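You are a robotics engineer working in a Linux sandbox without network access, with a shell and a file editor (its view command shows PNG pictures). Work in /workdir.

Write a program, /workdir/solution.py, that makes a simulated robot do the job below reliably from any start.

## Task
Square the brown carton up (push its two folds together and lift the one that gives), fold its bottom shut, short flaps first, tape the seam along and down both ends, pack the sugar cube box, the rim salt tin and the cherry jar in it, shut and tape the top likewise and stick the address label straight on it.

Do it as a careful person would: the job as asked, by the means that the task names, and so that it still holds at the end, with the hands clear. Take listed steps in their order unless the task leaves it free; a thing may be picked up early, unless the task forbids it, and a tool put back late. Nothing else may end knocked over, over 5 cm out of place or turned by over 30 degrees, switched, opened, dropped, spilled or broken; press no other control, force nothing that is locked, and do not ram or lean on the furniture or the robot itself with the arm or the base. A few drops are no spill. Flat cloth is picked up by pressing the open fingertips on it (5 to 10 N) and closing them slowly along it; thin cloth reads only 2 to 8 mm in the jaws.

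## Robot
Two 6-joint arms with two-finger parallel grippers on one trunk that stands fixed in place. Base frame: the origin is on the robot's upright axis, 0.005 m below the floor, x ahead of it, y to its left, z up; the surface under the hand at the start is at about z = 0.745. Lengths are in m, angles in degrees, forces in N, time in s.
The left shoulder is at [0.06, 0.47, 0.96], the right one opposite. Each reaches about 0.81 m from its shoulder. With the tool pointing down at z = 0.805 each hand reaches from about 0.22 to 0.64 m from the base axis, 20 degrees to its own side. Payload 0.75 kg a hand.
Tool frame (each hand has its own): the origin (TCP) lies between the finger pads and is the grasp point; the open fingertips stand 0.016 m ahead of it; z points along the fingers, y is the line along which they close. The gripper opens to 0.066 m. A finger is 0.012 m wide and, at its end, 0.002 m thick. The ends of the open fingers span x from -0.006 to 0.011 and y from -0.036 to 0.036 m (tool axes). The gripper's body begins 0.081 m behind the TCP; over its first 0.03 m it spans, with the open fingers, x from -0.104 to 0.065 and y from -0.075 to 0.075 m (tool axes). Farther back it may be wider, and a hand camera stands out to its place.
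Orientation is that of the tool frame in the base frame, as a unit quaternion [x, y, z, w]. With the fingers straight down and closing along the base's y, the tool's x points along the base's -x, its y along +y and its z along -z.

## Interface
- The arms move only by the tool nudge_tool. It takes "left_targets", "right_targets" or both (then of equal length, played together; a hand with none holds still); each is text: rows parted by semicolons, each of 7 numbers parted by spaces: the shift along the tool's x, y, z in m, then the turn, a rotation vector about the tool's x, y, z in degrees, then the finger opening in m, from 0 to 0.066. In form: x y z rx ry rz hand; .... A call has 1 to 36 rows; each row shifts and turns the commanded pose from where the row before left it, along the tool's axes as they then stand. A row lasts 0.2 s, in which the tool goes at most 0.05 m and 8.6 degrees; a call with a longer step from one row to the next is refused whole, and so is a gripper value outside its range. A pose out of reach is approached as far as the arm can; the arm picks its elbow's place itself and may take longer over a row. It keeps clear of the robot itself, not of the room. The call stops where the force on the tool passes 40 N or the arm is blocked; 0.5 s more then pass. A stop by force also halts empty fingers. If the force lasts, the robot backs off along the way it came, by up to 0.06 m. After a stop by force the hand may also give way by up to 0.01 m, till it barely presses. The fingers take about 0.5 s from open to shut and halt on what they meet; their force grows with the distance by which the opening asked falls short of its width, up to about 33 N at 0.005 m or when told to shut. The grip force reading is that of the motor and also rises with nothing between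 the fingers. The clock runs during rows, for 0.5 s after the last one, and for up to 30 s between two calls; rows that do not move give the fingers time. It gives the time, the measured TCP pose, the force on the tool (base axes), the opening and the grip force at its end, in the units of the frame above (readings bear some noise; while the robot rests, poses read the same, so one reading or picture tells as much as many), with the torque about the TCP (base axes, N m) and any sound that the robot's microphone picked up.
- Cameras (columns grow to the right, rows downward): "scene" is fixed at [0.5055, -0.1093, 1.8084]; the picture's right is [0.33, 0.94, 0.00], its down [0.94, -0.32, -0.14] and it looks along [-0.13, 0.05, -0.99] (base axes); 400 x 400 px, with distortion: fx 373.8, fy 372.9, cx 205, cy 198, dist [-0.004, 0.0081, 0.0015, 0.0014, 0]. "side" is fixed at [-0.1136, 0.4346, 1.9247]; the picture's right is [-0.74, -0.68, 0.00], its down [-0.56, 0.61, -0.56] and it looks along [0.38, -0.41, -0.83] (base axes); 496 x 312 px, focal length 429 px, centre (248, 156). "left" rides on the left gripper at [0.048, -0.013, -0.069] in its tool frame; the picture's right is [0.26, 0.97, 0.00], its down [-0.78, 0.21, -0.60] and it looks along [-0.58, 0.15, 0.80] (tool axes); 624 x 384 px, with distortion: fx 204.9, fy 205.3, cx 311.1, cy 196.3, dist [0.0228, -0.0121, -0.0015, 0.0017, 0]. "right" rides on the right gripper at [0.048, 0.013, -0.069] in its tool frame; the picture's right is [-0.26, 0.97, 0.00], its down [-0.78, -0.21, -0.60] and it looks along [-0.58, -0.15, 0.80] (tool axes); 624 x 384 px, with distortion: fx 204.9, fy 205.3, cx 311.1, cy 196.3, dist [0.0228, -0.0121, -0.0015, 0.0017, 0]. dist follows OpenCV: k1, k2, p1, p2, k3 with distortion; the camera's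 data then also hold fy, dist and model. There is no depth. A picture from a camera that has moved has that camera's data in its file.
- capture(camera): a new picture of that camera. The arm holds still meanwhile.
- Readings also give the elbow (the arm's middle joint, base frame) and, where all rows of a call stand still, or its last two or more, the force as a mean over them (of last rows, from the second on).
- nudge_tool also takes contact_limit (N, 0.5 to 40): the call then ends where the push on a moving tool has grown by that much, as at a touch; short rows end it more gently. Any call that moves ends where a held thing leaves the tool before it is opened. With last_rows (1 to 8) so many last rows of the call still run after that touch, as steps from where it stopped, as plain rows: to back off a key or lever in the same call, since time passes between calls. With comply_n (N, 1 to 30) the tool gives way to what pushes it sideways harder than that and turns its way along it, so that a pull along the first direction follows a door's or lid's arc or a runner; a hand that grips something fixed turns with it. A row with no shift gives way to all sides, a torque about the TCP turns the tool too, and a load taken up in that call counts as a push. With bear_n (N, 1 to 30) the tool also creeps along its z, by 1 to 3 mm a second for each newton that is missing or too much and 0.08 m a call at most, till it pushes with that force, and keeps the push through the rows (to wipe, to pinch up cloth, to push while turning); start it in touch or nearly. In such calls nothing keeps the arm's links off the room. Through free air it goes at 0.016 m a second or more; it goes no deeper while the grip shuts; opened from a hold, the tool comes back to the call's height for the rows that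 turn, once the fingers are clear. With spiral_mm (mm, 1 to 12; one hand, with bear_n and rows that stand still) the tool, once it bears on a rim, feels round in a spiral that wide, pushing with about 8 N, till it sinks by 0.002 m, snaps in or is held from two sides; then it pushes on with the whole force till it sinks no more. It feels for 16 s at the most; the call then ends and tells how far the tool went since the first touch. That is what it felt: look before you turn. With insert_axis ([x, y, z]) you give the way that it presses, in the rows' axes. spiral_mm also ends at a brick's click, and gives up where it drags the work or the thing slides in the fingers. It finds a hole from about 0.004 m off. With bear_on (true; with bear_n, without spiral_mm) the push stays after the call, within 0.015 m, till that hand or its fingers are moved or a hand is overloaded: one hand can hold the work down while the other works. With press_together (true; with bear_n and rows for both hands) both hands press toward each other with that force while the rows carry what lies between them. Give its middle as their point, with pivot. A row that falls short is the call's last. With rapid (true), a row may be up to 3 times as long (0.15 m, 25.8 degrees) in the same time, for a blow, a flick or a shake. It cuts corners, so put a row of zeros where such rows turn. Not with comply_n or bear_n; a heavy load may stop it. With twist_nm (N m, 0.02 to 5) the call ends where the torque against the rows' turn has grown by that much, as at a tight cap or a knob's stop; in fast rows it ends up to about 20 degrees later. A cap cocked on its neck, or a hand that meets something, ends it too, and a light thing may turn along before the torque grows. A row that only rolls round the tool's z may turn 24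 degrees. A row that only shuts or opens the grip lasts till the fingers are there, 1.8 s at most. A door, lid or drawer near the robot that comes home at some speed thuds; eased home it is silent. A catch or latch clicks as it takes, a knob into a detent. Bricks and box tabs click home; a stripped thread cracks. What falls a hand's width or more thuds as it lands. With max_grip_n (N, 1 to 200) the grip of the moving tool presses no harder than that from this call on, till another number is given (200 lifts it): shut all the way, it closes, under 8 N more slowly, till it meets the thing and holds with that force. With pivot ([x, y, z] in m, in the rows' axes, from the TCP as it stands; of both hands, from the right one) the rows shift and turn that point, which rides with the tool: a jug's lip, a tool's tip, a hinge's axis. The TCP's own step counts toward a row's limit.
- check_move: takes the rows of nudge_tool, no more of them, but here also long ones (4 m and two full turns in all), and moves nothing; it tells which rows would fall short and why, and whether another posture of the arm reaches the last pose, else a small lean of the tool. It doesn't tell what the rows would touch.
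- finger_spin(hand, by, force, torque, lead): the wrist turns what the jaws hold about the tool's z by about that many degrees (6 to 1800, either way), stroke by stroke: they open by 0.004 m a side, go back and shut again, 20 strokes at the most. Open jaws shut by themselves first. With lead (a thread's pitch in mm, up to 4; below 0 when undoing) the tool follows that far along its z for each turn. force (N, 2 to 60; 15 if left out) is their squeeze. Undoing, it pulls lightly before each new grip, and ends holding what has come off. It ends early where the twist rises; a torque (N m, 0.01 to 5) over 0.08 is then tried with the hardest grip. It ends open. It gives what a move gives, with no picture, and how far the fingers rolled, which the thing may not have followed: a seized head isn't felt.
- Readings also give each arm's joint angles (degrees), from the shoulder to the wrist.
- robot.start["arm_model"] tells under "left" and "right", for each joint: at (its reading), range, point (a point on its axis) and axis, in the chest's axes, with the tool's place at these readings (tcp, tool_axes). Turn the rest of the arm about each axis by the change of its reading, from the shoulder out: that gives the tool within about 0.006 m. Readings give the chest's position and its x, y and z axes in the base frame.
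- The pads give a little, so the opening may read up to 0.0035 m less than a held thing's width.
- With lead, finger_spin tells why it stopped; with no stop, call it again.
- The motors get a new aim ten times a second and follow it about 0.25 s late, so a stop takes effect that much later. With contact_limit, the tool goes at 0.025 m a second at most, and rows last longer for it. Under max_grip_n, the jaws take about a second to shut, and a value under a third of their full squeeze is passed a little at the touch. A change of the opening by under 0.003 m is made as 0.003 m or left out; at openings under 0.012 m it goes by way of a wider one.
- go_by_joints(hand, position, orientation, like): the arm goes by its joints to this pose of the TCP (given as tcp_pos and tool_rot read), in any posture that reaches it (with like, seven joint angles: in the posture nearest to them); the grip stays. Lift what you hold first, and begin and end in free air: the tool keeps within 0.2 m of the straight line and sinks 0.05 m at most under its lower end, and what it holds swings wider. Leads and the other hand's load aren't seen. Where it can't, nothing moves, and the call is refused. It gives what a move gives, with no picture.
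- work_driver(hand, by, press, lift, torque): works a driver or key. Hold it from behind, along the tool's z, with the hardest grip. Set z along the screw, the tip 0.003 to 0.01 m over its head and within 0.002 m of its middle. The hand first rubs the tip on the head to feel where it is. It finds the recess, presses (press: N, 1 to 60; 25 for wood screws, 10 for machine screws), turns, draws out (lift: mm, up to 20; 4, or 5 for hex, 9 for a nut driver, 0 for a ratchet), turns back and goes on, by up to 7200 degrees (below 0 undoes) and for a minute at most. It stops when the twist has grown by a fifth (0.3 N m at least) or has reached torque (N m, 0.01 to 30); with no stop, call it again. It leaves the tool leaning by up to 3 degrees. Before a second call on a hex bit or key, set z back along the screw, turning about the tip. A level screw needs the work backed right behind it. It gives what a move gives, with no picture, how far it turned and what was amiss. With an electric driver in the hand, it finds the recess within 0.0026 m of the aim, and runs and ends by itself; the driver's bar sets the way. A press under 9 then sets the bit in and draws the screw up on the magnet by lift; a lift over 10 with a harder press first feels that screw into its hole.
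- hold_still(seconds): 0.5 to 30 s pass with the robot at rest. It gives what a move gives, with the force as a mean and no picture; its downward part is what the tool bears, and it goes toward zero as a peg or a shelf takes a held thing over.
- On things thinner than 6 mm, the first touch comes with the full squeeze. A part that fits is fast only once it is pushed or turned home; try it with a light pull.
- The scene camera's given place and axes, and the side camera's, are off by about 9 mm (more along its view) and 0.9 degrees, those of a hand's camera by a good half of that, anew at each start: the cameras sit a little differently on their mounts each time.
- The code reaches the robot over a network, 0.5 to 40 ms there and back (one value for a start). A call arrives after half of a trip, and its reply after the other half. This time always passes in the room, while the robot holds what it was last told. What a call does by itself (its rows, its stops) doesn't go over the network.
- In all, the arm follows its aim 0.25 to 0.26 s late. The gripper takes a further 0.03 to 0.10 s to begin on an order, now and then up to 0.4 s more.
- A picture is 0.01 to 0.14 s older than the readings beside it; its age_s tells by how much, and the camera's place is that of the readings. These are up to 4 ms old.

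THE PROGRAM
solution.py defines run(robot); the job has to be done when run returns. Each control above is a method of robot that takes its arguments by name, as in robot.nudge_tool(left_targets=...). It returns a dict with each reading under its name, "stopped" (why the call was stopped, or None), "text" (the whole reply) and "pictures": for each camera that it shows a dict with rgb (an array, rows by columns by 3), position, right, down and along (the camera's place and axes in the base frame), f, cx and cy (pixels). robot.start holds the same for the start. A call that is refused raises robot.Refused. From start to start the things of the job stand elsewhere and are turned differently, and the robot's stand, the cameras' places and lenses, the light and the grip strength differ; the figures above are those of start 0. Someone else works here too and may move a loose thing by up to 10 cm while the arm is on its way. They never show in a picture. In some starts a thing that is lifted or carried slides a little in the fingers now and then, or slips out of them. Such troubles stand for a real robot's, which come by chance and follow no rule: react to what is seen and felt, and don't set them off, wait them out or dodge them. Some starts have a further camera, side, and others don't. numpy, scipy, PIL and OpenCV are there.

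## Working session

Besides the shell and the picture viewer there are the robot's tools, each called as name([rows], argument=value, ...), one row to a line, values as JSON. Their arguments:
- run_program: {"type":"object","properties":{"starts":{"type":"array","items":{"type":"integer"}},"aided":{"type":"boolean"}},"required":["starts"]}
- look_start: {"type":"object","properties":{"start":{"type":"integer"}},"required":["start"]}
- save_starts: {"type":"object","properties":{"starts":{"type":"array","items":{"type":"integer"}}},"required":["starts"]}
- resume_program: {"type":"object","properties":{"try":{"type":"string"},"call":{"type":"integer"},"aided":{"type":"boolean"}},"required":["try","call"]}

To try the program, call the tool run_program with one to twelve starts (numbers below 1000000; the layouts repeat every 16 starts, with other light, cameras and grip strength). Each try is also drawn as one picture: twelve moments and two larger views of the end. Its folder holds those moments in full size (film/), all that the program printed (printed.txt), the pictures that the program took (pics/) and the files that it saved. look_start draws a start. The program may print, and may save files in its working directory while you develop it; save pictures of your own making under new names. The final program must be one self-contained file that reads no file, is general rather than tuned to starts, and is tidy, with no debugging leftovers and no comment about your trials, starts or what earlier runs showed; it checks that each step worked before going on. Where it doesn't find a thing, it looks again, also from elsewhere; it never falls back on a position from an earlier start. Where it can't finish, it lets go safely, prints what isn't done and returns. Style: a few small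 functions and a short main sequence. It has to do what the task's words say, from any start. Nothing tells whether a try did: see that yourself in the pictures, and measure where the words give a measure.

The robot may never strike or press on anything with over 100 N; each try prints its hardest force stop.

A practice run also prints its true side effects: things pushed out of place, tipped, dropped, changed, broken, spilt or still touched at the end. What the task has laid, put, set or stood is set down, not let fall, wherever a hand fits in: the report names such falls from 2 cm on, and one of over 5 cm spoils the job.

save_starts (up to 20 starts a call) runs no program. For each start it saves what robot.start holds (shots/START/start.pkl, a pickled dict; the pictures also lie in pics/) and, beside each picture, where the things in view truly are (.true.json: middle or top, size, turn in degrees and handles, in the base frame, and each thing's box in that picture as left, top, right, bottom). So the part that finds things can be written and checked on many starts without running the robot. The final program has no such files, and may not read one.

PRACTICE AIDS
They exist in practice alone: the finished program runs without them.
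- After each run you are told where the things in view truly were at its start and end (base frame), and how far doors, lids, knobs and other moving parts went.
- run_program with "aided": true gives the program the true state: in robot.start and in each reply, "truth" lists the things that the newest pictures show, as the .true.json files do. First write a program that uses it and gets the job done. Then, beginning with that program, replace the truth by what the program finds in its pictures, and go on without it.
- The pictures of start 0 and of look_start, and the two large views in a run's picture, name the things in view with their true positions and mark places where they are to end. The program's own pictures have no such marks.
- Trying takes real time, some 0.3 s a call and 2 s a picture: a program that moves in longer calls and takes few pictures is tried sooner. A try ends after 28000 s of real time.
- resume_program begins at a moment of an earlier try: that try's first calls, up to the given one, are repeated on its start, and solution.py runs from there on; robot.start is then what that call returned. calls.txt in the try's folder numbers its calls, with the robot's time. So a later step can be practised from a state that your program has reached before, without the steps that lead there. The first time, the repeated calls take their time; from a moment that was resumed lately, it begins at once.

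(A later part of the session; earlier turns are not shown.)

```bash
cd /workdir && cat src/28_cell.py src/30_plan.py src/40_carton.py
```

```text
class Cell(Rig):
    """The robot with its cameras and what it knows of its table."""

    def __init__(self, robot):
        super().__init__(robot)
        self.cameras = {arm: Camera(arm.side if arm else "scene", robot.start, arm) for arm in (*self.arms, None)}
        self.things = known_things()
        self.carton = self.things.pop("flat")
        self.table = self.gun_home = self.views = None

    def besides(self, *things):
        return [thing for thing in (self.carton, *self.things.values()) if thing not in things]

    def fill(self, points):
        """Tells a rehearsal that something will pass through these points."""

    def stand(self, points):
        """Tells a rehearsal that these points need the table under them."""

    def holds(self, arm, low, high, name):
        require(low < arm.width < high, "the hand does not hold the " + name)

    def put_back(self, arm):
        """Sets a hand's load down where it was taken."""
        self.enter({arm: [shift(z=0.22) @ arm.taken, arm.taken]})
        self.move({arm: [shift(z=0.07) @ arm.taken]}, step=0.02)
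        self.move({arm: [arm.taken]}, step=0.006)
        arm.load = NO_LOAD
        self.jaws(arm, min(arm.width + 0.024, OPEN))
        self.move({arm: [shift(z=0.1) @ arm.taken]}, step=0.02)

    def let_go(self, *arms):
        """Frees hands after a step that went wrong, as far as they can move."""
        for arm in arms:
            arm.push = np.zeros(3)
            with contextlib.suppress(Failed):
                if arm.load is not NO_LOAD and arm.width > arm.grip + 0.005:
                    self.put_back(arm)
                arm.load = NO_LOAD
                self.jaws(arm, max(arm.grip, 0.02))
                self.move({arm: [shift(z=0.01) @ arm.aim @ shift(z=-0.03)]})
            with contextlib.suppress(Failed):
                self.park(arm)

    def feel(self, steps, count, give):
        """Moves hands on by small steps until something holds them back by `give`."""
        least = np.inf
        for _ in range(count):
            self.move({arm: [shift(*step) @ arm.aim] for arm, step in steps.items()})
            lag = sum((arm.aim - arm.pose)[:3, 3] @ unit(step) for arm, step in steps.items())
            least = min(least, lag)
            if lag > least + give:
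                return
        raise Failed("the fingers met nothing")

    def touch_table(self, arm):
        """Corrects an arm's height by touching the table."""
        lever = np.linalg.norm((arm.aim[:3, 3] - arm.shoulder)[:2])
        self.feel({arm: -0.004 * lever * Z}, 20, 0.007 * lever)
        corners = apply(arm.pose, grid((-0.006, 0.006), (-arm.grip / 2, arm.grip / 2), [0.016]))
        error = corners[:, 2].min() - self.carton.pose[2, 3]
        require(error < 0.006, "the fingers do not get down to the table")
        arm.shoulder, arm.sent, arm.goal = arm.shoulder - error * Z, shift(z=-error) @ arm.sent, arm.reading

    def look(self, *arms):
        self.wait()
        return [self.cameras[arm].look(self.robot) for arm in arms]

    def watch(self, arms, point, distance, swerve=0):
        """Turns empty hands toward a point from some distance."""
        self.rise(*arms)
        for arm in arms:
            arm.grip = OPEN
        self.enter({arm: [viewpoint(arm, point, distance, swerve)] for arm in arms})

    def find(self, thing, views, near, reach, arms):
        """Finds a thing in some views, and looks again from elsewhere while they do not show it."""
        swerves = [-25, 25, 0]
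        while not (views and thing.spot(views, near, reach)):
            require(swerves, "the %s is not to be seen" % thing.name)
            self.watch(arms, near, 0.36, swerves.pop())
            views += self.look(*arms, None)

    def confirm(self, arm, thing):
        """Takes a last look at a thing under the hand. Fails, after finding it anew, if it has been moved."""
        before = thing.pose
        if not thing.spot(self.look(arm), before[:3, 3], 0.03) or apart(before, thing.pose)[0] > 0.018:
            self.find(thing, [], before[:3, 3], 0.2, [arm])
            raise Failed("the %s has been moved" % thing.name)

    def locate(self, *shapes, arms=None):
        """Finds the carton near where it should be, in the one of these shapes that fits best."""
        arms, views = arms or self.arms, []
        for swerve in (0, 25, -25):
            self.watch(arms, apply(shapes[0].pose, 0.06 * Z), 0.37, swerve)
            views += self.look(*arms, None)
            fits = [fit_carton(views, shape) for shape in shapes]
            best = np.argmax([hits for *_, hits in fits])
            if fits[best][2] > 50:
                self.carton, self.views = shapes[best], views
                self.carton.pose, self.carton.skew, _ = fits[best]
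                return self.carton
        raise Failed("the carton is not to be seen")

    def shows(self, marks):
        """Whether the carton had these marks on it when it was last located."""
        (x, y, z), steps = self.carton.frame[:3, 3], span(0.008, 0.004)
        return search(self.views, marks, z, x + steps, y + steps, [yaw_of(self.carton.pose)])[1] > 0.4


def viewpoint(arm, point, distance, swerve):
    """A pose within easy reach in which the hand points at a point."""
    bearing = np.degrees(np.arctan2(*(point - arm.shoulder)[1::-1])) + swerve
    for dip in (62, 52, 72, 44, 82, 36, 92):
        pose = tool(point, bearing, dip) @ shift(0.12 * distance, 0, -distance)
        if any(arm.leeway([q]) > 0.01 and (arm.chain(q)[1][3] - arm.shoulder) @ heading(bearing) > 0.1 for q in arm.postures(pose)):
            break
    return pose


def fit_carton(views, carton):
    """The carton's pose and skew in degrees as the views show it, and how many points of its outline agree."""
    poses = around(carton.pose, span(0.12, 0.015), span(0.12, 0.015), span(28, 7))
    corners, scores = np.array([apply(pose, carton.corners) for pose in poses]), np.zeros(len(poses))
    for view in views:
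        mixes, _, normals = outline(view, corners[0])
        pixels = view.project(mixes @ corners)
        for gap in (0.008, 0.02):
            step = normals * gap * view.camera.focal / np.linalg.norm(mixes @ corners[0] - view.pose[:3, 3], axis=1)[:, None]
            inner, outer = (sample(view.figure, pixels + side * step) for side in (-1, 1))
            scores += np.nansum(inner - outer, 1) + np.nansum(np.minimum(inner - 0.7, 0), 1)
    rough = poses[np.argmax(scores)]

    def body(numbers):
        x, y, yaw, skew = numbers
        return apply(rough @ place(x, y, 0, yaw), carton.corners + np.radians(skew) * carton.shear)

    (x, y, yaw, skew), hits = fit_edges(views, body, np.array([0.02, 0.02, 8, 5]), (14, 8, 5, 4))
    return rough @ place(x, y, 0, yaw), skew, hits


def survey(cell):
    """Looks over the whole table, calibrates the robot and finds everything."""
    for arm in cell.arms:
        cell.resync(arm)
    cell.rise(*cell.arms)
    views = []
    for i, pair in enumerate(SURVEY):
        cell.swing({arm: arm.postures(tool(view[:3], *view[3:]))[0] for arm, view in zip(cell.arms, pair)})
        views += cell.look(*cell.arms, *[None] * (i % 6 == 1))
    flat = cell.carton
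    cell.find(flat, views, np.array([0.38, -0.16, 0.74]), 0.24, cell.arms)
    flat.pose = calibrate(views, flat.pose)
    for name, thing in cell.things.items():
        x, y = {"gun": (0.45, -0.58), "leaflet": (0.7, -0.25)}.get(name, (0.45, 0.18))
        cell.find(thing, views, np.array([x, y, flat.pose[2, 3]]), 0.32, [cell.left if y > 0 else cell.right])
    feet = [apply(thing.pose, thing.points * (0.8 if thing is flat else 1)) for thing in cell.besides()]
    cell.table = cv2.convexHull(np.vstack(feet)[:, :2].astype(np.float32))
    cell.gun_home = cell.things["gun"].pose


# ---------------------------------------------------------------- planning

AMPLE = 0.015
ROBOT_BASE = [(-0.3, -0.8, 0.78), (0.186, 0.8, 0.846)]


class Rehearsal(Rig):
    """Goes through motions in thought and keeps the least room that they leave. Fails where that gets too small."""

    def __init__(self, cell, things, least):
        self.arms = self.left, self.right = [copy.copy(arm) for arm in cell.arms]
        self.cell, self.things, self.least, self.room = cell, things, least, AMPLE
        solids = [(np.eye(4), np.array(ROBOT_BASE))] + [(thing.pose, box) for thing in things for box in thing.boxes]
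        self.frames = np.array([inverse(pose @ shift(*box.mean(0))) for pose, box in solids])
        self.halves = np.array([np.diff(box, axis=0) / 2 for _, box in solids])

    def leave(self, room):
        self.room = min(self.room, room)
        require(self.room > self.least, "there is no room")

    def also(self, motion, options, things=None):
        """Counts the room that a separate motion has at best."""
        self.leave(rehearse(self.cell, motion, options, self.things if things is None else things, self.least)[1])

    def fill(self, points, radii=0.0):
        out = np.abs(points @ self.frames[:, :3, :3].transpose(0, 2, 1) + self.frames[:, None, :3, 3]) - self.halves
        self.leave(np.min(np.linalg.norm(np.maximum(out, 0), axis=2) + np.minimum(out.max(2), 0) - radii))

    def stand(self, points):
        self.leave(AMPLE + min(cv2.pointPolygonTest(self.cell.table, (x, y), True) for x, y, _ in points) / 3)

    def look(self, *arms):
        return []

    def confirm(self, arm, thing):
        pass

    def holds(self, arm, low, high, name):
        pass

    def feel(self, steps, count, give):
        self.move({arm: [shift(*count / 3 * step) @ arm.aim] for arm, step in steps.items()})

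    def touch_table(self, arm):
        self.move({arm: [shift(z=-0.012) @ arm.aim]})

    def trace(self, routes, step, degrees):
        paths = super().trace(routes, 0.03, 12)
        self.leave(min(arm.leeway(path) for arm, path in paths.items()))
        return paths

    def play(self, paths, **options):
        for arm, path in paths.items():
            balls = np.vstack([arm.balls(q) for q in path])
            self.fill(balls[:, :3], balls[:, 3])
            self.jump(arm, path[-1])
        left, right = (arm.balls(arm.q) for arm in self.arms)
        self.leave(0.005 + np.min(np.linalg.norm(left[:, None, :3] - right[:, :3], axis=2) - left[:, 3:] - right[:, 3]))

    def jump(self, arm, q):
        arm.goal = arm.reading = q - arm.offset
        return True

    def swing(self, goals, degrees=None):
        super().swing(goals, 15)


def rehearse(cell, motion, options, things, least=-0.004):
    """The first option with which a motion leaves ample room among some things, or else the best; and that room."""
    best = None
    for option in options:
        rehearsal = Rehearsal(cell, things, least)
        try:
            motion(rehearsal, *option)
        except Failed:
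            continue
        best, least = (option, rehearsal.room), rehearsal.room + 0.001
        if least >= 0.8 * AMPLE:
            break
    require(best, "there is no room to " + motion.__name__.replace("_", " "))
    return best


def possible(cell, motion, options, things, least):
    try:
        return rehearse(cell, motion, options, things, least)[0]
    except Failed:
        return None


def choose(cell, motion, options, things):
    return rehearse(cell, motion, options, things)[0]


def perform(cell, motion, options, things):
    option = choose(cell, motion, options, things)
    motion(cell, *option)
    return option


# ---------------------------------------------------------------- squaring and turning the carton

ACROSS = (-72, -82, -62, -92, -102)


def at_left_fold(flat, dip, z, lean=0):
    return flat @ shift(0, 0.125, z) @ turn(Y, -lean) @ tips((0, 0, 0), -90, dip)


def at_left_wall(flat, angle):
    """The fingertips on their way up the left wall when that has risen by an angle, the far one leading at first."""
    height, dip, lead = (np.interp(angle, (52, 70, 90, 116), row) for row in ((0.014, 0.045, 0.078, 0.078), (77, 62, 45, 36), (1, 0.7, 0, 0)))
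    point = (0.012, 0.119, 0.0035) + height * heading(-90, -angle) + 0.005 * heading(90, angle - 90)
    return flat @ shift(*point) @ turn(Y, -28 * lead) @ tips((0, 0, 0), -90, dip, 35 * lead) @ shift(y=-0.015)


def astride_fold(flat, angle, inward=0.0, swivel=80):
    """The open hand with one finger against the right fold and the other over the top wall, when the fold is open by an angle.

    While the carton is nearly flat the hand swivels, so that the finger's hard side pushes rather than its pad."""
    cos, sin = np.cos(np.radians(angle)), np.sin(np.radians(angle))
    swivel = np.interp(angle, (25, 55), (swivel, 0))
    y = -0.12 - (0.17 - inward) * cos + min(0.002 - 0.0035 * sin, (0.01 * cos - 0.0035) / sin) - 0.0067 * np.sin(np.radians(swivel))
    return flat @ tips((0, y, max((0.17 - inward) * sin - 0.006, 0.003)), 90 - swivel, 78, 90) @ shift(y=OPEN / 2)


def meet_folds(rig, flat, gap, swivel, dip=77, lean=0):
    """Sets the left fingers down at a gap from the flat carton's left fold and pushes it nearly there.

    Gives the pose in which it would touch them."""
    left, right = rig.arms
    left.grip, right.grip = 0.03 - 0.0008 * lean, OPEN
    stops = [at_left_fold(flat @ shift(y=gap), dip, z, lean) for z in (0.03, 0.012, 0)]
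    meets = [astride_fold(flat @ shift(0, y, z), 2, 0, swivel) for y, z in ((-0.014, 0.025), (-0.014, 0.006), (-0.014, 0), (gap - 0.009, 0))]
    rig.enter({left: stops, right: meets})
    rig.move({left: stops[1:2], right: meets[1:2]}, step=0.007)
    for arm in rig.arms:
        rig.touch_table(arm)
    rig.move({right: meets[2:]}, step=0.007)
    return flat @ shift(y=gap)


def slide_flat(rig, flat, end, gap, lean, dip, x):
    """Slides the flat carton over the table, held lightly by its folds."""
    left, right = rig.arms
    rig.fill(apply(flat.pose @ shift(y=gap - 0.009 - AMPLE), flat.points[flat.points[:, 1] > 0]))
    start, end = meet_folds(rig, flat.pose @ shift(x), gap, 0, dip, lean), end @ shift(x)
    rig.feel({left: -0.001 * start[:3, 1], right: 0.001 * start[:3, 1]}, 14, 0.003)
    start = start @ shift(y=(inverse(start) @ (left.aim - at_left_fold(start, dip, 0, lean)))[1, 3])
    rig.move({left: [at_left_fold(end, 77, 0.0015)], right: [end @ inverse(start) @ right.aim]}, step=0.005, degrees=2)
    rig.move({right: [astride_fold(end, 4, -0.015, 0)]}, step=0.006)


def lift_fold(rig, flat, squeeze):
    """Pushes the flat carton's folds together and lifts the right one as it gives."""
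    left, right = rig.arms
    spans = []
    for stages in ([(2, 0.012)], [(8, squeeze), (14, squeeze), (22, 0.014), (32, 0.009)]):
        rig.move({right: [astride_fold(flat, *stage) for stage in stages]}, step=0.004)
        spans.append(np.linalg.norm(apply(left.pose, (0, 0, 0.016)) - apply(right.pose, (0, -OPEN / 2, 0.008))))
    peek(rig, "gave %.4f" % (spans[0] - spans[1]), *rig.arms)
    if spans[1] > spans[0] - 0.005:
        rig.move({right: [astride_fold(flat, 3, inward) for inward in (0.008, -0.015)]}, step=0.006)
        raise Failed("the fold did not give")


def bend_past_square(rig, flat):
    """Leans the walls over as far as they go, so that they spring back to square."""
    left, right = rig.arms
    rig.fill(apply(flat @ shift(y=0.119) @ turn(X, 45), grid(span(UNFOLDED, 0.035), np.arange(0.02, 0.171, 0.025), [0])))
    rig.bear(right, 6)
    rig.move({left: [left.aim @ shift(z=-0.02), flat @ tips((0, 0.27, 0.2), -90, 40)]}, step=0.02)
    peek(rig, "alone", right)
    rig.move({right: [astride_fold(flat, angle) for angle in (120, 126, 132, 137, 137, 137)]}, step=0.008)
    peek(rig, "bent", right)
    right.push = np.zeros(3)
    rig.move({right: [astride_fold(flat @ shift(z=0.0004 * (135 - angle)), angle) for angle in range(135, 84, -10)]}, step=0.008)


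def open_flat(rig, flat, x, away, squeeze=0.022):
    """Opens the flat carton into a square tube, which slides `away` to the right meanwhile. Gives the tube's pose."""
    left, right = rig.arms
    flat = meet_folds(rig, flat @ shift(x), 0.009, 80)
    end = flat @ shift(y=-away)
    rig.fill(apply(flat @ shift(-x), grid((-UNFOLDED, UNFOLDED), np.linspace(-0.25, 0.05, 7), (0.01, 0.06, 0.11))))
    rig.stand(apply(end @ shift(-x), ring(0.07, 0, count=4)))
    lift_fold(rig, flat, squeeze)
    rig.move({left: [flat @ turn(Y, -lean, (-0.015, 0, 0)) @ at_left_fold(np.eye(4), 77, 0) for lean in (0, 28)],
              right: [astride_fold(flat, *stage) for stage in ((44, 0.006), (50, 0.005))]}, step=0.006, degrees=3.5)
    stages = [(between(flat, end, (angle - 52) / 64), angle) for angle in range(52, 117, 8)]
    rig.move({left: [at_left_wall(*stage) for stage in stages], right: [astride_fold(*stage) for stage in stages]}, step=0.007, degrees=3.5)
    peek(rig, "raised", *rig.arms)
    bend_past_square(rig, end)
    return end @ shift(-x) @ turn(Z, -90)


def lay_out(cell):
    """Brings the flat carton to where both hands have room to open it. Gives the way to open it there."""
    flat, things, aways = cell.carton, cell.besides(cell.carton), (0.03, 0.06, 0.09, 0.12)

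    def holds(end):
        return itertools.product([flat], [end], (0.009, 0.035, 0.06, 0.09), (0, 15, 28), (77, 98), (0, -0.035, 0.035))

    def open_the_carton(rig, end, away):
        open_flat(rig, end, 0, away)
        rig.also(slide_flat, holds(end))

    for least in (0.006, 0.001, -0.003, -0.006):
        cell.locate(flat)
        way = possible(cell, open_flat, itertools.product([flat.pose], (0, -0.025, 0.025), aways), things, least)
        if way:
            return way
        end, _ = make_room(cell, open_the_carton, itertools.product(work_places(flat, (5, 15, -5)), aways[1:3]))
        perform(cell, slide_flat, holds(end), things)
        flat.pose = end
    raise Failed("the flat carton does not slide")


def square_up(cell):
    """Opens the flat carton into a tube that lies on its side."""
    flat = cell.carton
    tube = cell.locate(Carton(open_flat(cell, *lay_out(cell)), 90, UNFOLDED, UNFOLDED), flat)
    require(tube is not flat and abs(tube.skew) < 15, "the carton did not open")


def carry(rig, holds, frames, spread, squeeze):
    """Presses the carton between the hands and takes it through some frames. `holds` gives the hands' routes at a gap from it."""
    left, right = rig.arms
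    along = frames[0][:3, 0]
    left.grip, right.grip = 0.0, spread
    rig.enter(holds(frames, 0.024))
    rig.move(holds(frames[:1], 0.007))
    rig.feel({left: 0.001 * along, right: -0.001 * along}, 20, squeeze)
    gap = (right.aim - holds(frames[:1], 0)[right][0])[:3, 3] @ along
    fingers(rig, "gap %.4f" % gap, *rig.arms)
    rig.move(holds(frames[1:], gap), step=0.007, degrees=4)
    fingers(rig, "carried", *rig.arms)
    rig.move(holds(frames[-1:], 0.028), step=0.007)


def roll_over(rig, carton, goal, spot, high):
    """Lifts the carton between the fingertips, rolls it over and sets it down as `goal`.

    The end walls are held at a spot (y, z) of the carton. The right hand rolls it, and the left is only a pivot."""
    left, right = rig.arms
    rig.stand(apply(goal.pose, goal.corners * 0.6))
    stages = [(carton, 0), (carton, high), (carton.at(goal.pose), high),
              *((Carton(goal.pose, angle, *carton.ends), 0.018) for angle in np.linspace(carton.roll, goal.roll, 13)), (goal, -0.001)]
    frames = [shift(z=lift) @ stage.frame for stage, lift in stages]
    for frame in frames[1:]:
        rig.fill(apply(frame @ inverse(carton.stance), carton.points))

    def holds(frames, gap):
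        half = np.array([LONG + gap, 0.0008 * carton.skew, 0])
        middle = np.r_[np.radians(carton.skew) * spot[0], spot]
        rolled = [frame @ tips(middle + half, 180, 0, 180) for frame in frames]
        return {left: [tips(apply(frame, middle - half), yaw_of(frame), 9) for frame in frames],
                right: [pose @ turn(Y, -8 * pose[2, 0], (0, 0, 0.016)) for pose in rolled]}

    carry(rig, holds, frames, *(0.022, 0.0075) if SHUT in carton.ends else (OPEN, 0.0065))


def slide(rig, carton, end, dip):
    """Slides the standing carton over the table, held by its end walls."""
    left, right = rig.arms
    route = [between(carton.pose, end, share) for share in np.linspace(0, 1, 5)]
    rig.stand(apply(end, carton.corners * 0.6))
    rig.fill(np.vstack([apply(pose, carton.points) for pose in route[1:]]))

    def holds(frames, gap):
        return {left: [frame @ tips((-LONG - gap, 0, 0.03), 0, dip) for frame in frames],
                right: [frame @ tips((LONG + gap + 0.006, 0, 0.03), 0, 112) for frame in frames]}

    carry(rig, holds, [pose @ carton.stance for pose in route], OPEN, 0.011 if SHUT in carton.ends else 0.0065)


def work_places(carton, yaws):
    """Places for the carton between the two arms, the handiest first."""
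    return around(place(0.38, -0.18, carton.pose[2, 3], yaws[0]), np.arange(-0.06, 0.13, 0.02), span(0.125, 0.025), np.subtract(yaws, yaws[0]))


def stand_on_end(cell):
    """Stands the tube up with its bottom flaps on top."""
    carton = cell.carton
    goals = [Carton(pose, 0, *carton.ends) for pose in work_places(carton, ACROSS)]
    way = make_room(cell, roll_over, itertools.product([carton], goals, [(0.012, 0.03)], (0.02, 0.09)))
    roll_over(cell, *way)
    require(cell.locate(way[1], carton) is way[1], "the carton did not roll over")


def turn_upright(cell):
    """Rolls the carton over onto its taped bottom."""
    def ways(carton):
        return [(carton, Carton(carton.pose, 180 * side, *carton.ends), (0.006 * side, -0.036), 0.02) for side in (1, -1)]

    carton = bring_carton(cell, ACROSS, lambda rig, placed: rig.also(roll_over, ways(placed)))
    perform(cell, roll_over, ways(carton), cell.besides(carton))
    cell.locate(carton)
    require(not cell.shows(TAPED), "the carton did not roll over")
    cell.carton = Carton(carton.pose, 0, SHUT, UNFOLDED)
```

```bash
cd /workdir && cat src/45_flaps.py src/50_tape.py src/60_pack.py src/70_label.py src/90_main.py
```

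```text
# ---------------------------------------------------------------- folding the flaps

def on_flap(inward, angle, reach, along, gap):
    """A point a gap outside the flap that folds along `inward`, when that is folded by an angle."""
    cos, sin = np.cos(np.radians(angle)), np.sin(np.radians(angle))
    hinge = -inward * (0.122, 0.087, 0) + Z * (0.056 if inward[1] else 0.0515) + along * np.abs(np.cross(Z, inward))
    return hinge + reach * (sin * inward + cos * Z) + gap * (sin * Z - cos * inward)


def crease_short_flaps(rig, frame, fold, roll):
    """Folds both short flaps in by an angle and lets them spring back. With a roll, the right hand pushes with a pad."""
    left, right = rig.arms
    left.grip, right.grip = OPEN, 0.05 if roll else 0.0
    stages = [(0, 0.022), *((angle, 0) for angle in (*range(0, fold, 10), fold, fold, *range(fold, fold // 3, -12)))]

    def right_tips(angle, gap):
        side = 0.002 if roll else np.interp(angle, (0, 90), (0.012, 0.003))
        return tips(on_flap(-X, angle, np.interp(angle, (0, 60), (0.068, 0.061)), 0, gap + side), 0, 90, roll)

    routes = {left: [frame @ tips(on_flap(X, angle, 0.064, 0, gap + 0.003), 0, np.interp(angle, (0, 70), (15, 55))) for angle, gap in stages],
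              right: [frame @ shift(-right.grip / 2) @ right_tips(*stage) for stage in stages]}
    rig.enter(routes)
    rig.move({arm: route[:fold // 10 + 3] for arm, route in routes.items()}, step=0.008)
    peek(rig, "crease", *rig.arms)
    rig.move({arm: route[fold // 10 + 3:] for arm, route in routes.items()}, step=0.008)
    rig.move({left: [shift(z=0.01) @ left.aim @ shift(z=-0.06)], right: [shift(z=0.07) @ right.aim]}, step=0.02)


def fold_long_flaps(rig, frame):
    """Folds the long flaps over the short ones, which the right hand holds down meanwhile. The left hand stays on them."""
    left, right = rig.arms
    height = frame[2, 3] + 0.19
    pinch = [frame @ shift(x, 0.087, 0.056) @ turn(X, angle) @ tips([0, 0, 0.06], 0, 12)
             for x, angle in ((-0.17, 0), *((-0.09, angle) for angle in range(0, 71, 10)))]
    wedge = [frame @ shift(0.065, y, z) @ turn(X, 30) @ tips([0, 0, 0], 0, 51, -90) @ shift(y=0.019)
             for y, z in ((0.027, 0.19), (0.027, 0.047), (0.013, 0.097), (0.013, 0.19))]
    front = [frame @ tips(on_flap(Y, angle, np.interp(angle, (40, 70), (0.071, 0.062)), np.interp(angle, (70, 80), (-0.07, 0.05)), gap),
                          90, np.interp(angle, (0, 60, 80, 90), (45, 60, 60, 80)))
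             for angle, gap in ((0, 0.04), *((angle, 0.002) for angle in range(0, 91, 10)))]
    back = [frame @ tips(on_flap(-Y, angle, 0.065, -0.048, gap), -28, 40) @ shift(y=-0.034)
            for angle, gap in ((25, 0.03), *((angle, 0.004) for angle in range(30, 91, 10)))]
    left.grip, right.grip = 0.05, 0.036
    rig.enter({left: pinch}, height - 0.09)
    rig.move({left: pinch[1:2]})
    rig.jaws(left, 0)
    rig.holds(left, 0.0005, 0.008, "flap")
    peek(rig, "pinch %.4f" % left.width, left)
    rig.enter({right: wedge}, height)
    rig.move({right: [between(*wedge[:2], 0.85)]})
    peek(rig, "wedge", right)
    rig.move({right: wedge[1:2]})
    peek(rig, "wedge", right)
    rig.move({left: pinch[1:6]}, step=0.008, degrees=4)
    peek(rig, "roll", left)
    rig.move({right: wedge[2:]})
    peek(rig, "out", left)
    rig.move({left: pinch[6:]}, step=0.008, degrees=4)
    right.grip = 0.03
    rig.enter({right: front}, height)
    rig.move({right: front})
    peek(rig, "front", left, right)
    rig.jaws(left, 0.02)
    rig.move({left: [left.aim @ shift(z=-0.07)]})
    left.grip = OPEN
    rig.enter({left: back}, height)
    rig.move({left: back})
    rig.bear(left, 8)
    rig.rise(right)


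def bring_carton(cell, yaws, work):
    """Slides the carton to the handiest place at one of these angles where there is room for some work on it."""
    carton, things = cell.carton, cell.besides(cell.carton)

    def ways(end):
        return itertools.product([carton], [end], (15, 35, 50))

    def work_on_the_carton(rig, end):
        rig.fill(apply(end, carton.points))
        work(rig, carton.at(end))
        rig.also(slide, ways(end))

    end, = make_room(cell, work_on_the_carton, zip(work_places(carton, yaws)))
    for _ in range(4):
        if np.all(np.less(apart(carton.pose, end), (0.018, 6))):
            return carton
        perform(cell, slide, ways(end), things)
        carton.pose = end
        cell.locate(carton)
    raise Failed("the carton does not slide")


def crease(cell):
    """Folds the short flaps at the carton's upper end."""
    for fold, rolls in ((30, (90, -90)), (110, [0]))[SHUT in cell.carton.ends:]:
        perform(cell, crease_short_flaps, itertools.product([cell.carton.frame], [fold], rolls), cell.besides(cell.carton))
        cell.locate(cell.carton)


def place_for_taping(cell):
    def close(rig, carton):
        fold_long_flaps(rig, carton.frame)
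        hold_gun(rig.right, inverse(GUN_GRASP))
        run_tape(rig, carton.frame, 106, 15)

    bring_carton(cell, (-42, -52, -32, -62), close)


def shut(cell):
    """Folds the long flaps down; the left hand stays on them."""
    carton = cell.carton
    fold_long_flaps(cell, carton.frame)
    cell.locate(Carton(carton.pose, 0, carton.ends[0], SHUT), arms=[cell.right])


def tape(cell):
    carton, gun = cell.carton, cell.things["gun"]
    free_gun(cell)
    take_gun(cell, gun)
    perform(cell, run_tape, itertools.product([carton.frame], (118, 106), (0, 15, 30)), cell.besides(carton, gun))
    cell.put_back(cell.right)
    cell.locate(carton)
    require(cell.shows(TAPED), "the tape is not on the seam")


# ---------------------------------------------------------------- the tape gun

GUN_GRASP = tips([-0.034, -0.019, 0.0186], 0, 56, 180)
GUN_PADS, GUN_HUB = (-0.033, 0, 0.022), ring(0.038, 0.053, 0.036, 0.008, 100)
GUN_BALLS = np.array([(0.01, 0, 0.029, 0), (-0.14, -0.019, 0.029, 0.018), (-0.1, -0.019, 0.029, 0.018), (0.11, -0.025, 0.029, 0.028),
                      (0.14, -0.051, 0.012, 0.013), (0.14, -0.051, 0.046, 0.013),
                      *((*point, 0.031) for point in ring(0.027, 0.029, 0.033, 0.008, 6))])
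TAPED = [(line(-0.11, 0.11, 0, SHUT), line(-0.11, 0.11, y, SHUT), WARM, 0.25) for y in (-0.05, 0.05)]
ROLLER, ON_WALL, ON_TOP = shift(0.14, -0.051, 0.029), LONG + 0.0125, SHUT + 0.012


def shove_gun(rig, gun, end, roll):
    """Slides the tape gun over the table by its handle."""
    right, grasp = rig.right, tips([-0.052, -0.019, 0.018], 0, 90, roll)
    rig.stand(apply(end, [(0.033, 0.008, 0), (-0.06, 0, 0)]))
    rig.fill(apply(end, gun.points))
    right.grip = 0.05
    rig.enter({right: [shift(z=0.15) @ gun.pose @ grasp, gun.pose @ grasp, end @ grasp]})
    rig.confirm(right, gun)
    rig.move({right: [gun.pose @ shift(z=0.05) @ grasp, gun.pose @ grasp]})
    rig.jaws(right, 0)
    rig.holds(right, 0.015, 0.028, gun.name)
    rig.move({right: [between(gun.pose, end, share) @ grasp for share in (0.5, 1)]}, step=0.008, degrees=2)
    rig.jaws(right, 0.05)
    rig.move({right: [shift(z=0.15) @ end @ grasp]}, step=0.02)


def hold_gun(arm, seat):
    """Notes that a hand holds the tape gun at a pose in the tool's frame."""
    arm.held, arm.load = seat, (0.42, np.c_[apply(seat, GUN_BALLS[:, :3]), GUN_BALLS[:, 3]])


def check_gun(rig):
    """Measures how the tape gun has slid and swung in the fingers, by the outline of its roll's red hub."""
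    right = rig.right
    rig.holds(right, 0.015, 0.028, "tape gun")
    for view in rig.look(right):
        view.figure = np.clip((view.tone - view.camera.card) @ RED / 0.5, 0, 1.1)
        fits = []
        for rough in (-10, 0, 10, 20):
            def seat(numbers):
                return inverse(GUN_GRASP) @ shift(*numbers[:3]) @ turn(Y, rough + numbers[3], GUN_PADS)

            numbers, hits = fit_edges([view], lambda trial: apply(right.pose @ seat(trial), GUN_HUB),
                                      np.array([0.01, 0.004, 0.01, 10]), (36, 24, 14, 8, 5, 4))
            fits.append((hits, seat(numbers * (1, 0, 1, 1))))
        hits, seat = max(fits, key=lambda fit: fit[0])
        require(hits > 20, "the tape gun has slipped in the fingers")
        hold_gun(right, seat)
        gun_true(rig, "hits %d" % hits)


def take_gun(rig, gun):
    """Lifts the tape gun by its handle, close to the roll."""
    right = rig.right
    right.grip = 0.045
    rig.enter({right: [gun.pose @ shift(-0.03, 0, 0.15) @ GUN_GRASP, gun.pose @ GUN_GRASP]})
    rig.confirm(right, gun)
    rig.move({right: [gun.pose @ shift(z=0.07) @ GUN_GRASP, gun.pose @ GUN_GRASP]})
    rig.jaws(right, 0)
    rig.holds(right, 0.015, 0.028, gun.name)
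    right.taken = right.aim
    hold_gun(right, inverse(GUN_GRASP))
    rig.move({right: [gun.pose @ shift(z=0.09) @ GUN_GRASP]}, step=0.008)
    check_gun(rig)


def free_gun(cell):
    """Slides the tape gun to where the hand can take it, unless it can as it lies."""
    gun = cell.things["gun"]
    if not possible(cell, take_gun, [(gun,)], cell.besides(gun), 0.003):
        move_away(cell, gun, gun.pose, lambda rig, moved: rig.also(take_gun, [(moved,)]))


def return_gun(cell):
    gun = cell.things["gun"]
    if np.any(np.greater(apart(gun.pose, cell.gun_home), (0.025, 12))):
        perform(cell, *removals(gun, cell.gun_home), cell.besides(gun))
        gun.pose = cell.gun_home
        cell.confirm(cell.right, gun)


def roller_at(frame, seat, x, z, angle, push_x=0.0, push_z=0.0):
    """The hand's pose that has the gun's roller at (x, z) of the carton with its handle at an angle from the way it goes,
    allowing for how the grip gives under the roller's push."""
    handle = -heading(0, angle)
    roller = shift(x, 0, z)
    roller[:3, :3] = np.column_stack([-handle, np.cross(Y, handle), -Y])
    hand, push = roller @ inverse(seat @ ROLLER), np.array([push_x, 0, push_z])
    pads = apply(hand, (0, 0, 0.012))
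    return frame @ shift(*0.002 * push) @ turn(hand[:3, 0], 20 * np.cross(roller[:3, 3] - pads, push) @ hand[:3, 0], pads) @ hand


def run_tape(rig, frame, angle, aside):
    """Rolls tape up the far end wall, along the seam and down the near one, and cuts it, while the left hand holds the carton."""
    left, right = rig.arms
    onto = [(0.16, 0.12, 100), (0.155, 0.012, angle), (ON_WALL, 0.012, angle)]
    up = [(ON_WALL, 0.012, angle, -4.5), (ON_WALL, 0.048, angle, -4.5), (ON_WALL, ON_TOP, angle - 8, -3),
          (0.095, ON_TOP, 84, 0, -6), (0.06, ON_TOP, 80, 0, -6)]
    along = [(-0.122, ON_TOP, 80, 0, -6), (-0.122, ON_TOP, 78), (-0.13, ON_TOP, 45), (-0.141, 0.064, 25), (-0.142, 0.04, 22),
             (-ON_WALL, 0.04, 22, 4.5), (-ON_WALL, 0.015, 22, 4.5)]
    cut = [(-0.142, 0.015, 40), (-0.15, 0, 65), (-0.165, -0.015, 75)]

    def route(stages):
        return [roller_at(frame, right.held, *stage) for stage in stages]

    rig.enter({right: route(onto + up + along + cut)})
    check_gun(rig)
    rig.move({right: route(onto)})
    rig.bear(left, 18)
    rig.move({right: route(up)}, step=0.005, degrees=2.5)
    peek(rig, "far", left, right)
    gun_true(rig)
    rig.bear(left, 0)
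    left.grip, beside = 0.0, frame @ tips([-0.03, 0.066, 0.06], -35, 32, -30)
    rig.move({left: [shift(z=0.025) @ left.aim, shift(z=0.02) @ beside, beside]})
    rig.bear(left, 22)
    rig.move({right: route(along)}, step=0.005, degrees=2.5)
    peek(rig, "near", left, right)
    gun_true(rig)
    away = frame @ shift(*-0.075 * heading(-aside)) @ inverse(frame) @ route(cut)[-1]
    rig.move({right: [*route(cut), away]}, step=0.006, degrees=3)
    rig.move({right: [shift(z=0.06) @ away, *route([(-0.17, 0.11, 75), (0.05, 0.12, 80)])]}, step=0.015)
    rig.bear(left, 0)
    rig.move({left: [shift(z=0.03) @ beside @ shift(z=-0.03)]})
    peek(rig, "cut")


# ---------------------------------------------------------------- the goods

SLOTS = {"sugar": (0.001, [(0, 76), (180, 76)]), "tin": (-0.081, [(0, 115), (180, 53)]), "jar": (0.082, [(180, 115), (0, 53)])}


def grasp_of(good, yaw, dip):
    return tips((0, 0, good.boxes[0, 1, 2] / 2 - 0.007), yaw, dip)


def bearings(good):
    """The directions from which a good fits between the fingers."""
    return (0, 180) if len(good.yaws) > 1 else range(0, 360, 30)


def reach_good(rig, side, good, yaw, dip, then=()):
    arm, grasp = rig.arms[side], grasp_of(good, yaw, dip)
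    arm.grip = OPEN
    rig.park(rig.arms[1 - side])
    rig.enter({arm: [good.pose @ tips(0.12 * Z - 0.04 * heading(yaw), yaw, min(dip, 90)), good.pose @ grasp, *then]})
    rig.confirm(arm, good)
    rig.move({arm: [good.pose @ grasp @ shift(z=-0.055), good.pose @ grasp]})


def move_good(rig, side, good, yaw, dip, end, height):
    """Picks a good up, carries it at some height and sets it down."""
    arm, grasp, (length, width, _) = rig.arms[side], grasp_of(good, yaw, dip), 2 * good.boxes[0, 1]
    rig.stand([end[:3, 3]])

    def route():
        inward = 0.2 * (height - 0.085) * unit((arm.shoulder - good.pose[:3, 3]) * (1, 1, 0))
        return [pose @ grasp for pose in (shift(z=0.085) @ good.pose, shift(*inward + height * Z) @ good.pose, shift(z=height) @ end, end)]

    reach_good(rig, side, good, yaw, dip, route())
    rig.jaws(arm, width - 0.014, 14)
    arm.taken = arm.aim
    arm.load = 0.1, np.c_[apply(inverse(grasp), grid(np.array([0, -0.5, 0.5]) * (length - width), [0], [0.025])), [0.02] * 3]
    for pose in route():
        rig.holds(arm, width - 0.008, width + 0.006, good.name)
        rig.move({arm: [pose]}, step=0.012, degrees=4)
    good_true(rig, "down", good, end)
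    arm.load = NO_LOAD
    rig.jaws(arm, width + 0.01)
    rig.move({arm: [shift(z=height) @ arm.aim]}, step=0.015)
    good_true(rig, "left", good, end)


def removals(thing, end):
    """The motion that takes a loose thing to another place on the table, and its options."""
    if thing.name == "tape gun":
        return shove_gun, [(thing, end, roll) for roll in (0, 180)]
    return move_good, [(side, thing, yaw, dip, end @ turn(Z, by), 0.085) for dip, yaw, side, by in itertools.product(
        (90, 75, 62), bearings(thing), (0, 1), (0, 180) if len(thing.yaws) > 1 else (0, -40, 40))]


def move_away(cell, thing, near, check):
    """Moves a loose thing to the place nearest to a pose at which it passes a rehearsed check."""
    def move_it_away(rig, end):
        rig.fill(apply(end, thing.points))
        rig.stand([end[:3, 3]])
        check(rig, thing.at(end))
        rig.also(*removals(thing, end))

    ends = around(near, span(0.21, 0.03), span(0.09, 0.03), (0, -30, 30)[:len(thing.yaws)])
    end, = choose(cell, move_it_away, zip(ends), cell.besides(thing))
    perform(cell, *removals(thing, end), cell.besides(thing))
    thing.pose = end


def make_room(cell, motion, options):
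    """Chooses an option for a motion of the carton. If all are cramped, a loose thing is moved out of the way."""
    options, things = list(options), cell.besides(cell.carton)
    for thing in [None] + [cell.things[name] for name in ("gun", *SLOTS) if name in cell.things]:
        option = possible(cell, motion, options, cell.besides(cell.carton, thing), 0.003)
        if option:
            if thing:
                move_away(cell, thing, thing.pose, lambda rig, moved: rig.also(motion, [option], [moved, *cell.besides(cell.carton, thing)]))
            return option
    return choose(cell, motion, options, things)


def pack(cell, name):
    """Puts a good in its place on the carton's floor."""
    carton, good, (x, leanings) = cell.carton, cell.things[name], SLOTS[name]
    walls = Thing("walls", None, [np.sort(np.array(box) * (side, side, 1), 0) for side in (-1, 1) for box in (
        [(0.122, -WIDE, 0), (LONG, WIDE, 0.196)], [(-LONG, 0.087, 0), (LONG, WIDE, 0.2)])], None).at(carton.pose)
    things = [*cell.besides(good, carton), walls]

    def ways(good):
        return [(1, good, yaw, dip, carton.pose @ place(x, 0, 0.009, facing - yaw), 0.23) for facing, dip in leanings for yaw in bearings(good)]

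    if not possible(cell, move_good, ways(good), things, 0.005):
        handy = place(0.3, 0.03, good.pose[2, 3], 90 * (len(good.yaws) > 1))
        move_away(cell, good, handy, lambda rig, moved: rig.also(move_good, ways(moved), things))
    perform(cell, move_good, ways(good), things)
    del cell.things[name]
    cell.locate(carton)


def pack_all(cell):
    for name in SLOTS:
        if name in cell.things:
            pack(cell, name)


# ---------------------------------------------------------------- the label

LABEL = shift(-0.01, 0.04, SHUT)
LABELLED = [(*border(-0.067, 0.047, 0.002, 0.078, SHUT, 0.006), -WARM, 0.2)] * 2


def stick_label(rig, feeder, frame, roll):
    """Peels the label off its feeder with the left hand, and dabs it down on the carton with the right."""
    left, right = rig.arms
    pinch, spot = tips([-0.04, 0, 0.073], 0, 20, roll), frame @ LABEL
    lay = [spot @ tips([x, 0, z], 0, 20, roll) for x, z in ((-0.02, 0.1), (-0.02, 0.055), (-0.034, 0.03), (-0.039, 0.012))]

    def dab(x):
        press = spot @ tips([x, 0, 0], 180, 80)
        rig.move({right: [shift(z=0.015) @ right.aim, shift(z=0.015) @ press, press]}, step=0.008)
        rig.bear(right, 8)
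        rig.bear(right, 0)

    left.grip, right.grip = OPEN, 0.04
    rig.enter({left: [feeder.pose @ tips([-0.06, 0, 0.19], 0, 55, roll), feeder.pose @ pinch, *lay]})
    rig.confirm(left, feeder)
    left.grip = 0.024
    rig.move({left: [feeder.pose @ shift(z=0.03) @ pinch @ shift(z=-0.05), feeder.pose @ pinch @ shift(z=-0.04), feeder.pose @ pinch]}, step=0.008)
    rig.jaws(left, 0)
    rig.move({left: [feeder.pose @ shift(x, 0, z) @ pinch for x, z in ((0, 0.015), (-0.02, 0.03), (-0.03, 0.08), (-0.03, 0.14))]}, step=0.006)
    rig.enter({right: [spot @ tips([x, 0, z], 180, 80) for x, z in ((0.09, 0.06), (0.047, 0), (-0.05, 0))]})
    rig.move({left: lay[:1]}, step=0.02)
    rig.move({left: lay[1:]}, step=0.006)
    for x in (0.047, 0.033, 0.019):
        dab(x)
    rig.jaws(left, 0.012)
    rig.move({left: [spot @ tips([x, 0, z], 0, 20, roll) for x, z in ((-0.08, 0.014), (-0.16, 0.05))]}, step=0.007)
    for x in (0.005, -0.009, -0.023, -0.037, -0.051):
        dab(x)
    rig.rise(left, right)


def label(cell):
    feeder, carton = cell.things["feeder"], cell.carton
    if not cell.shows(LABELLED):
        perform(cell, stick_label, [(feeder, carton.frame, roll) for roll in (90, -90)], cell.besides(feeder, carton))
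        cell.locate(carton)
        require(cell.shows(LABELLED), "the label is not in its place")


# ---------------------------------------------------------------- the job

JOB = [("square the carton up", square_up),
       ("fold its bottom shut", stand_on_end, crease, place_for_taping, shut),
       ("tape the bottom", tape),
       ("pack the goods", turn_upright, pack_all),
       ("fold the top shut", crease, place_for_taping, shut),
       ("tape the top", tape),
       ("stick the label on", label),
       ("put the tape gun back", return_gun)]


def attempt(cell, step):
    """Tries a step up to three times, letting go and looking again in between."""
    for _ in range(2):
        with contextlib.suppress(Failed):
            return step(cell)
        arms = [cell.right] if step is tape else cell.arms[::-1]
        cell.let_go(*arms)
        cell.locate(cell.carton, arms=arms)
    step(cell)


def run(robot):
    cell, remaining = Cell(robot), list(JOB)
    try:
        survey(cell)
        while remaining:
            for step in remaining[0][1:]:
                attempt(cell, step)
            remaining.pop(0)
    except Failed as trouble:
        print("Stopped because %s. Not done: %s." % (trouble, ", ".join(words for words, *_ in remaining)))
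    cell.let_go(cell.right, cell.left)
```

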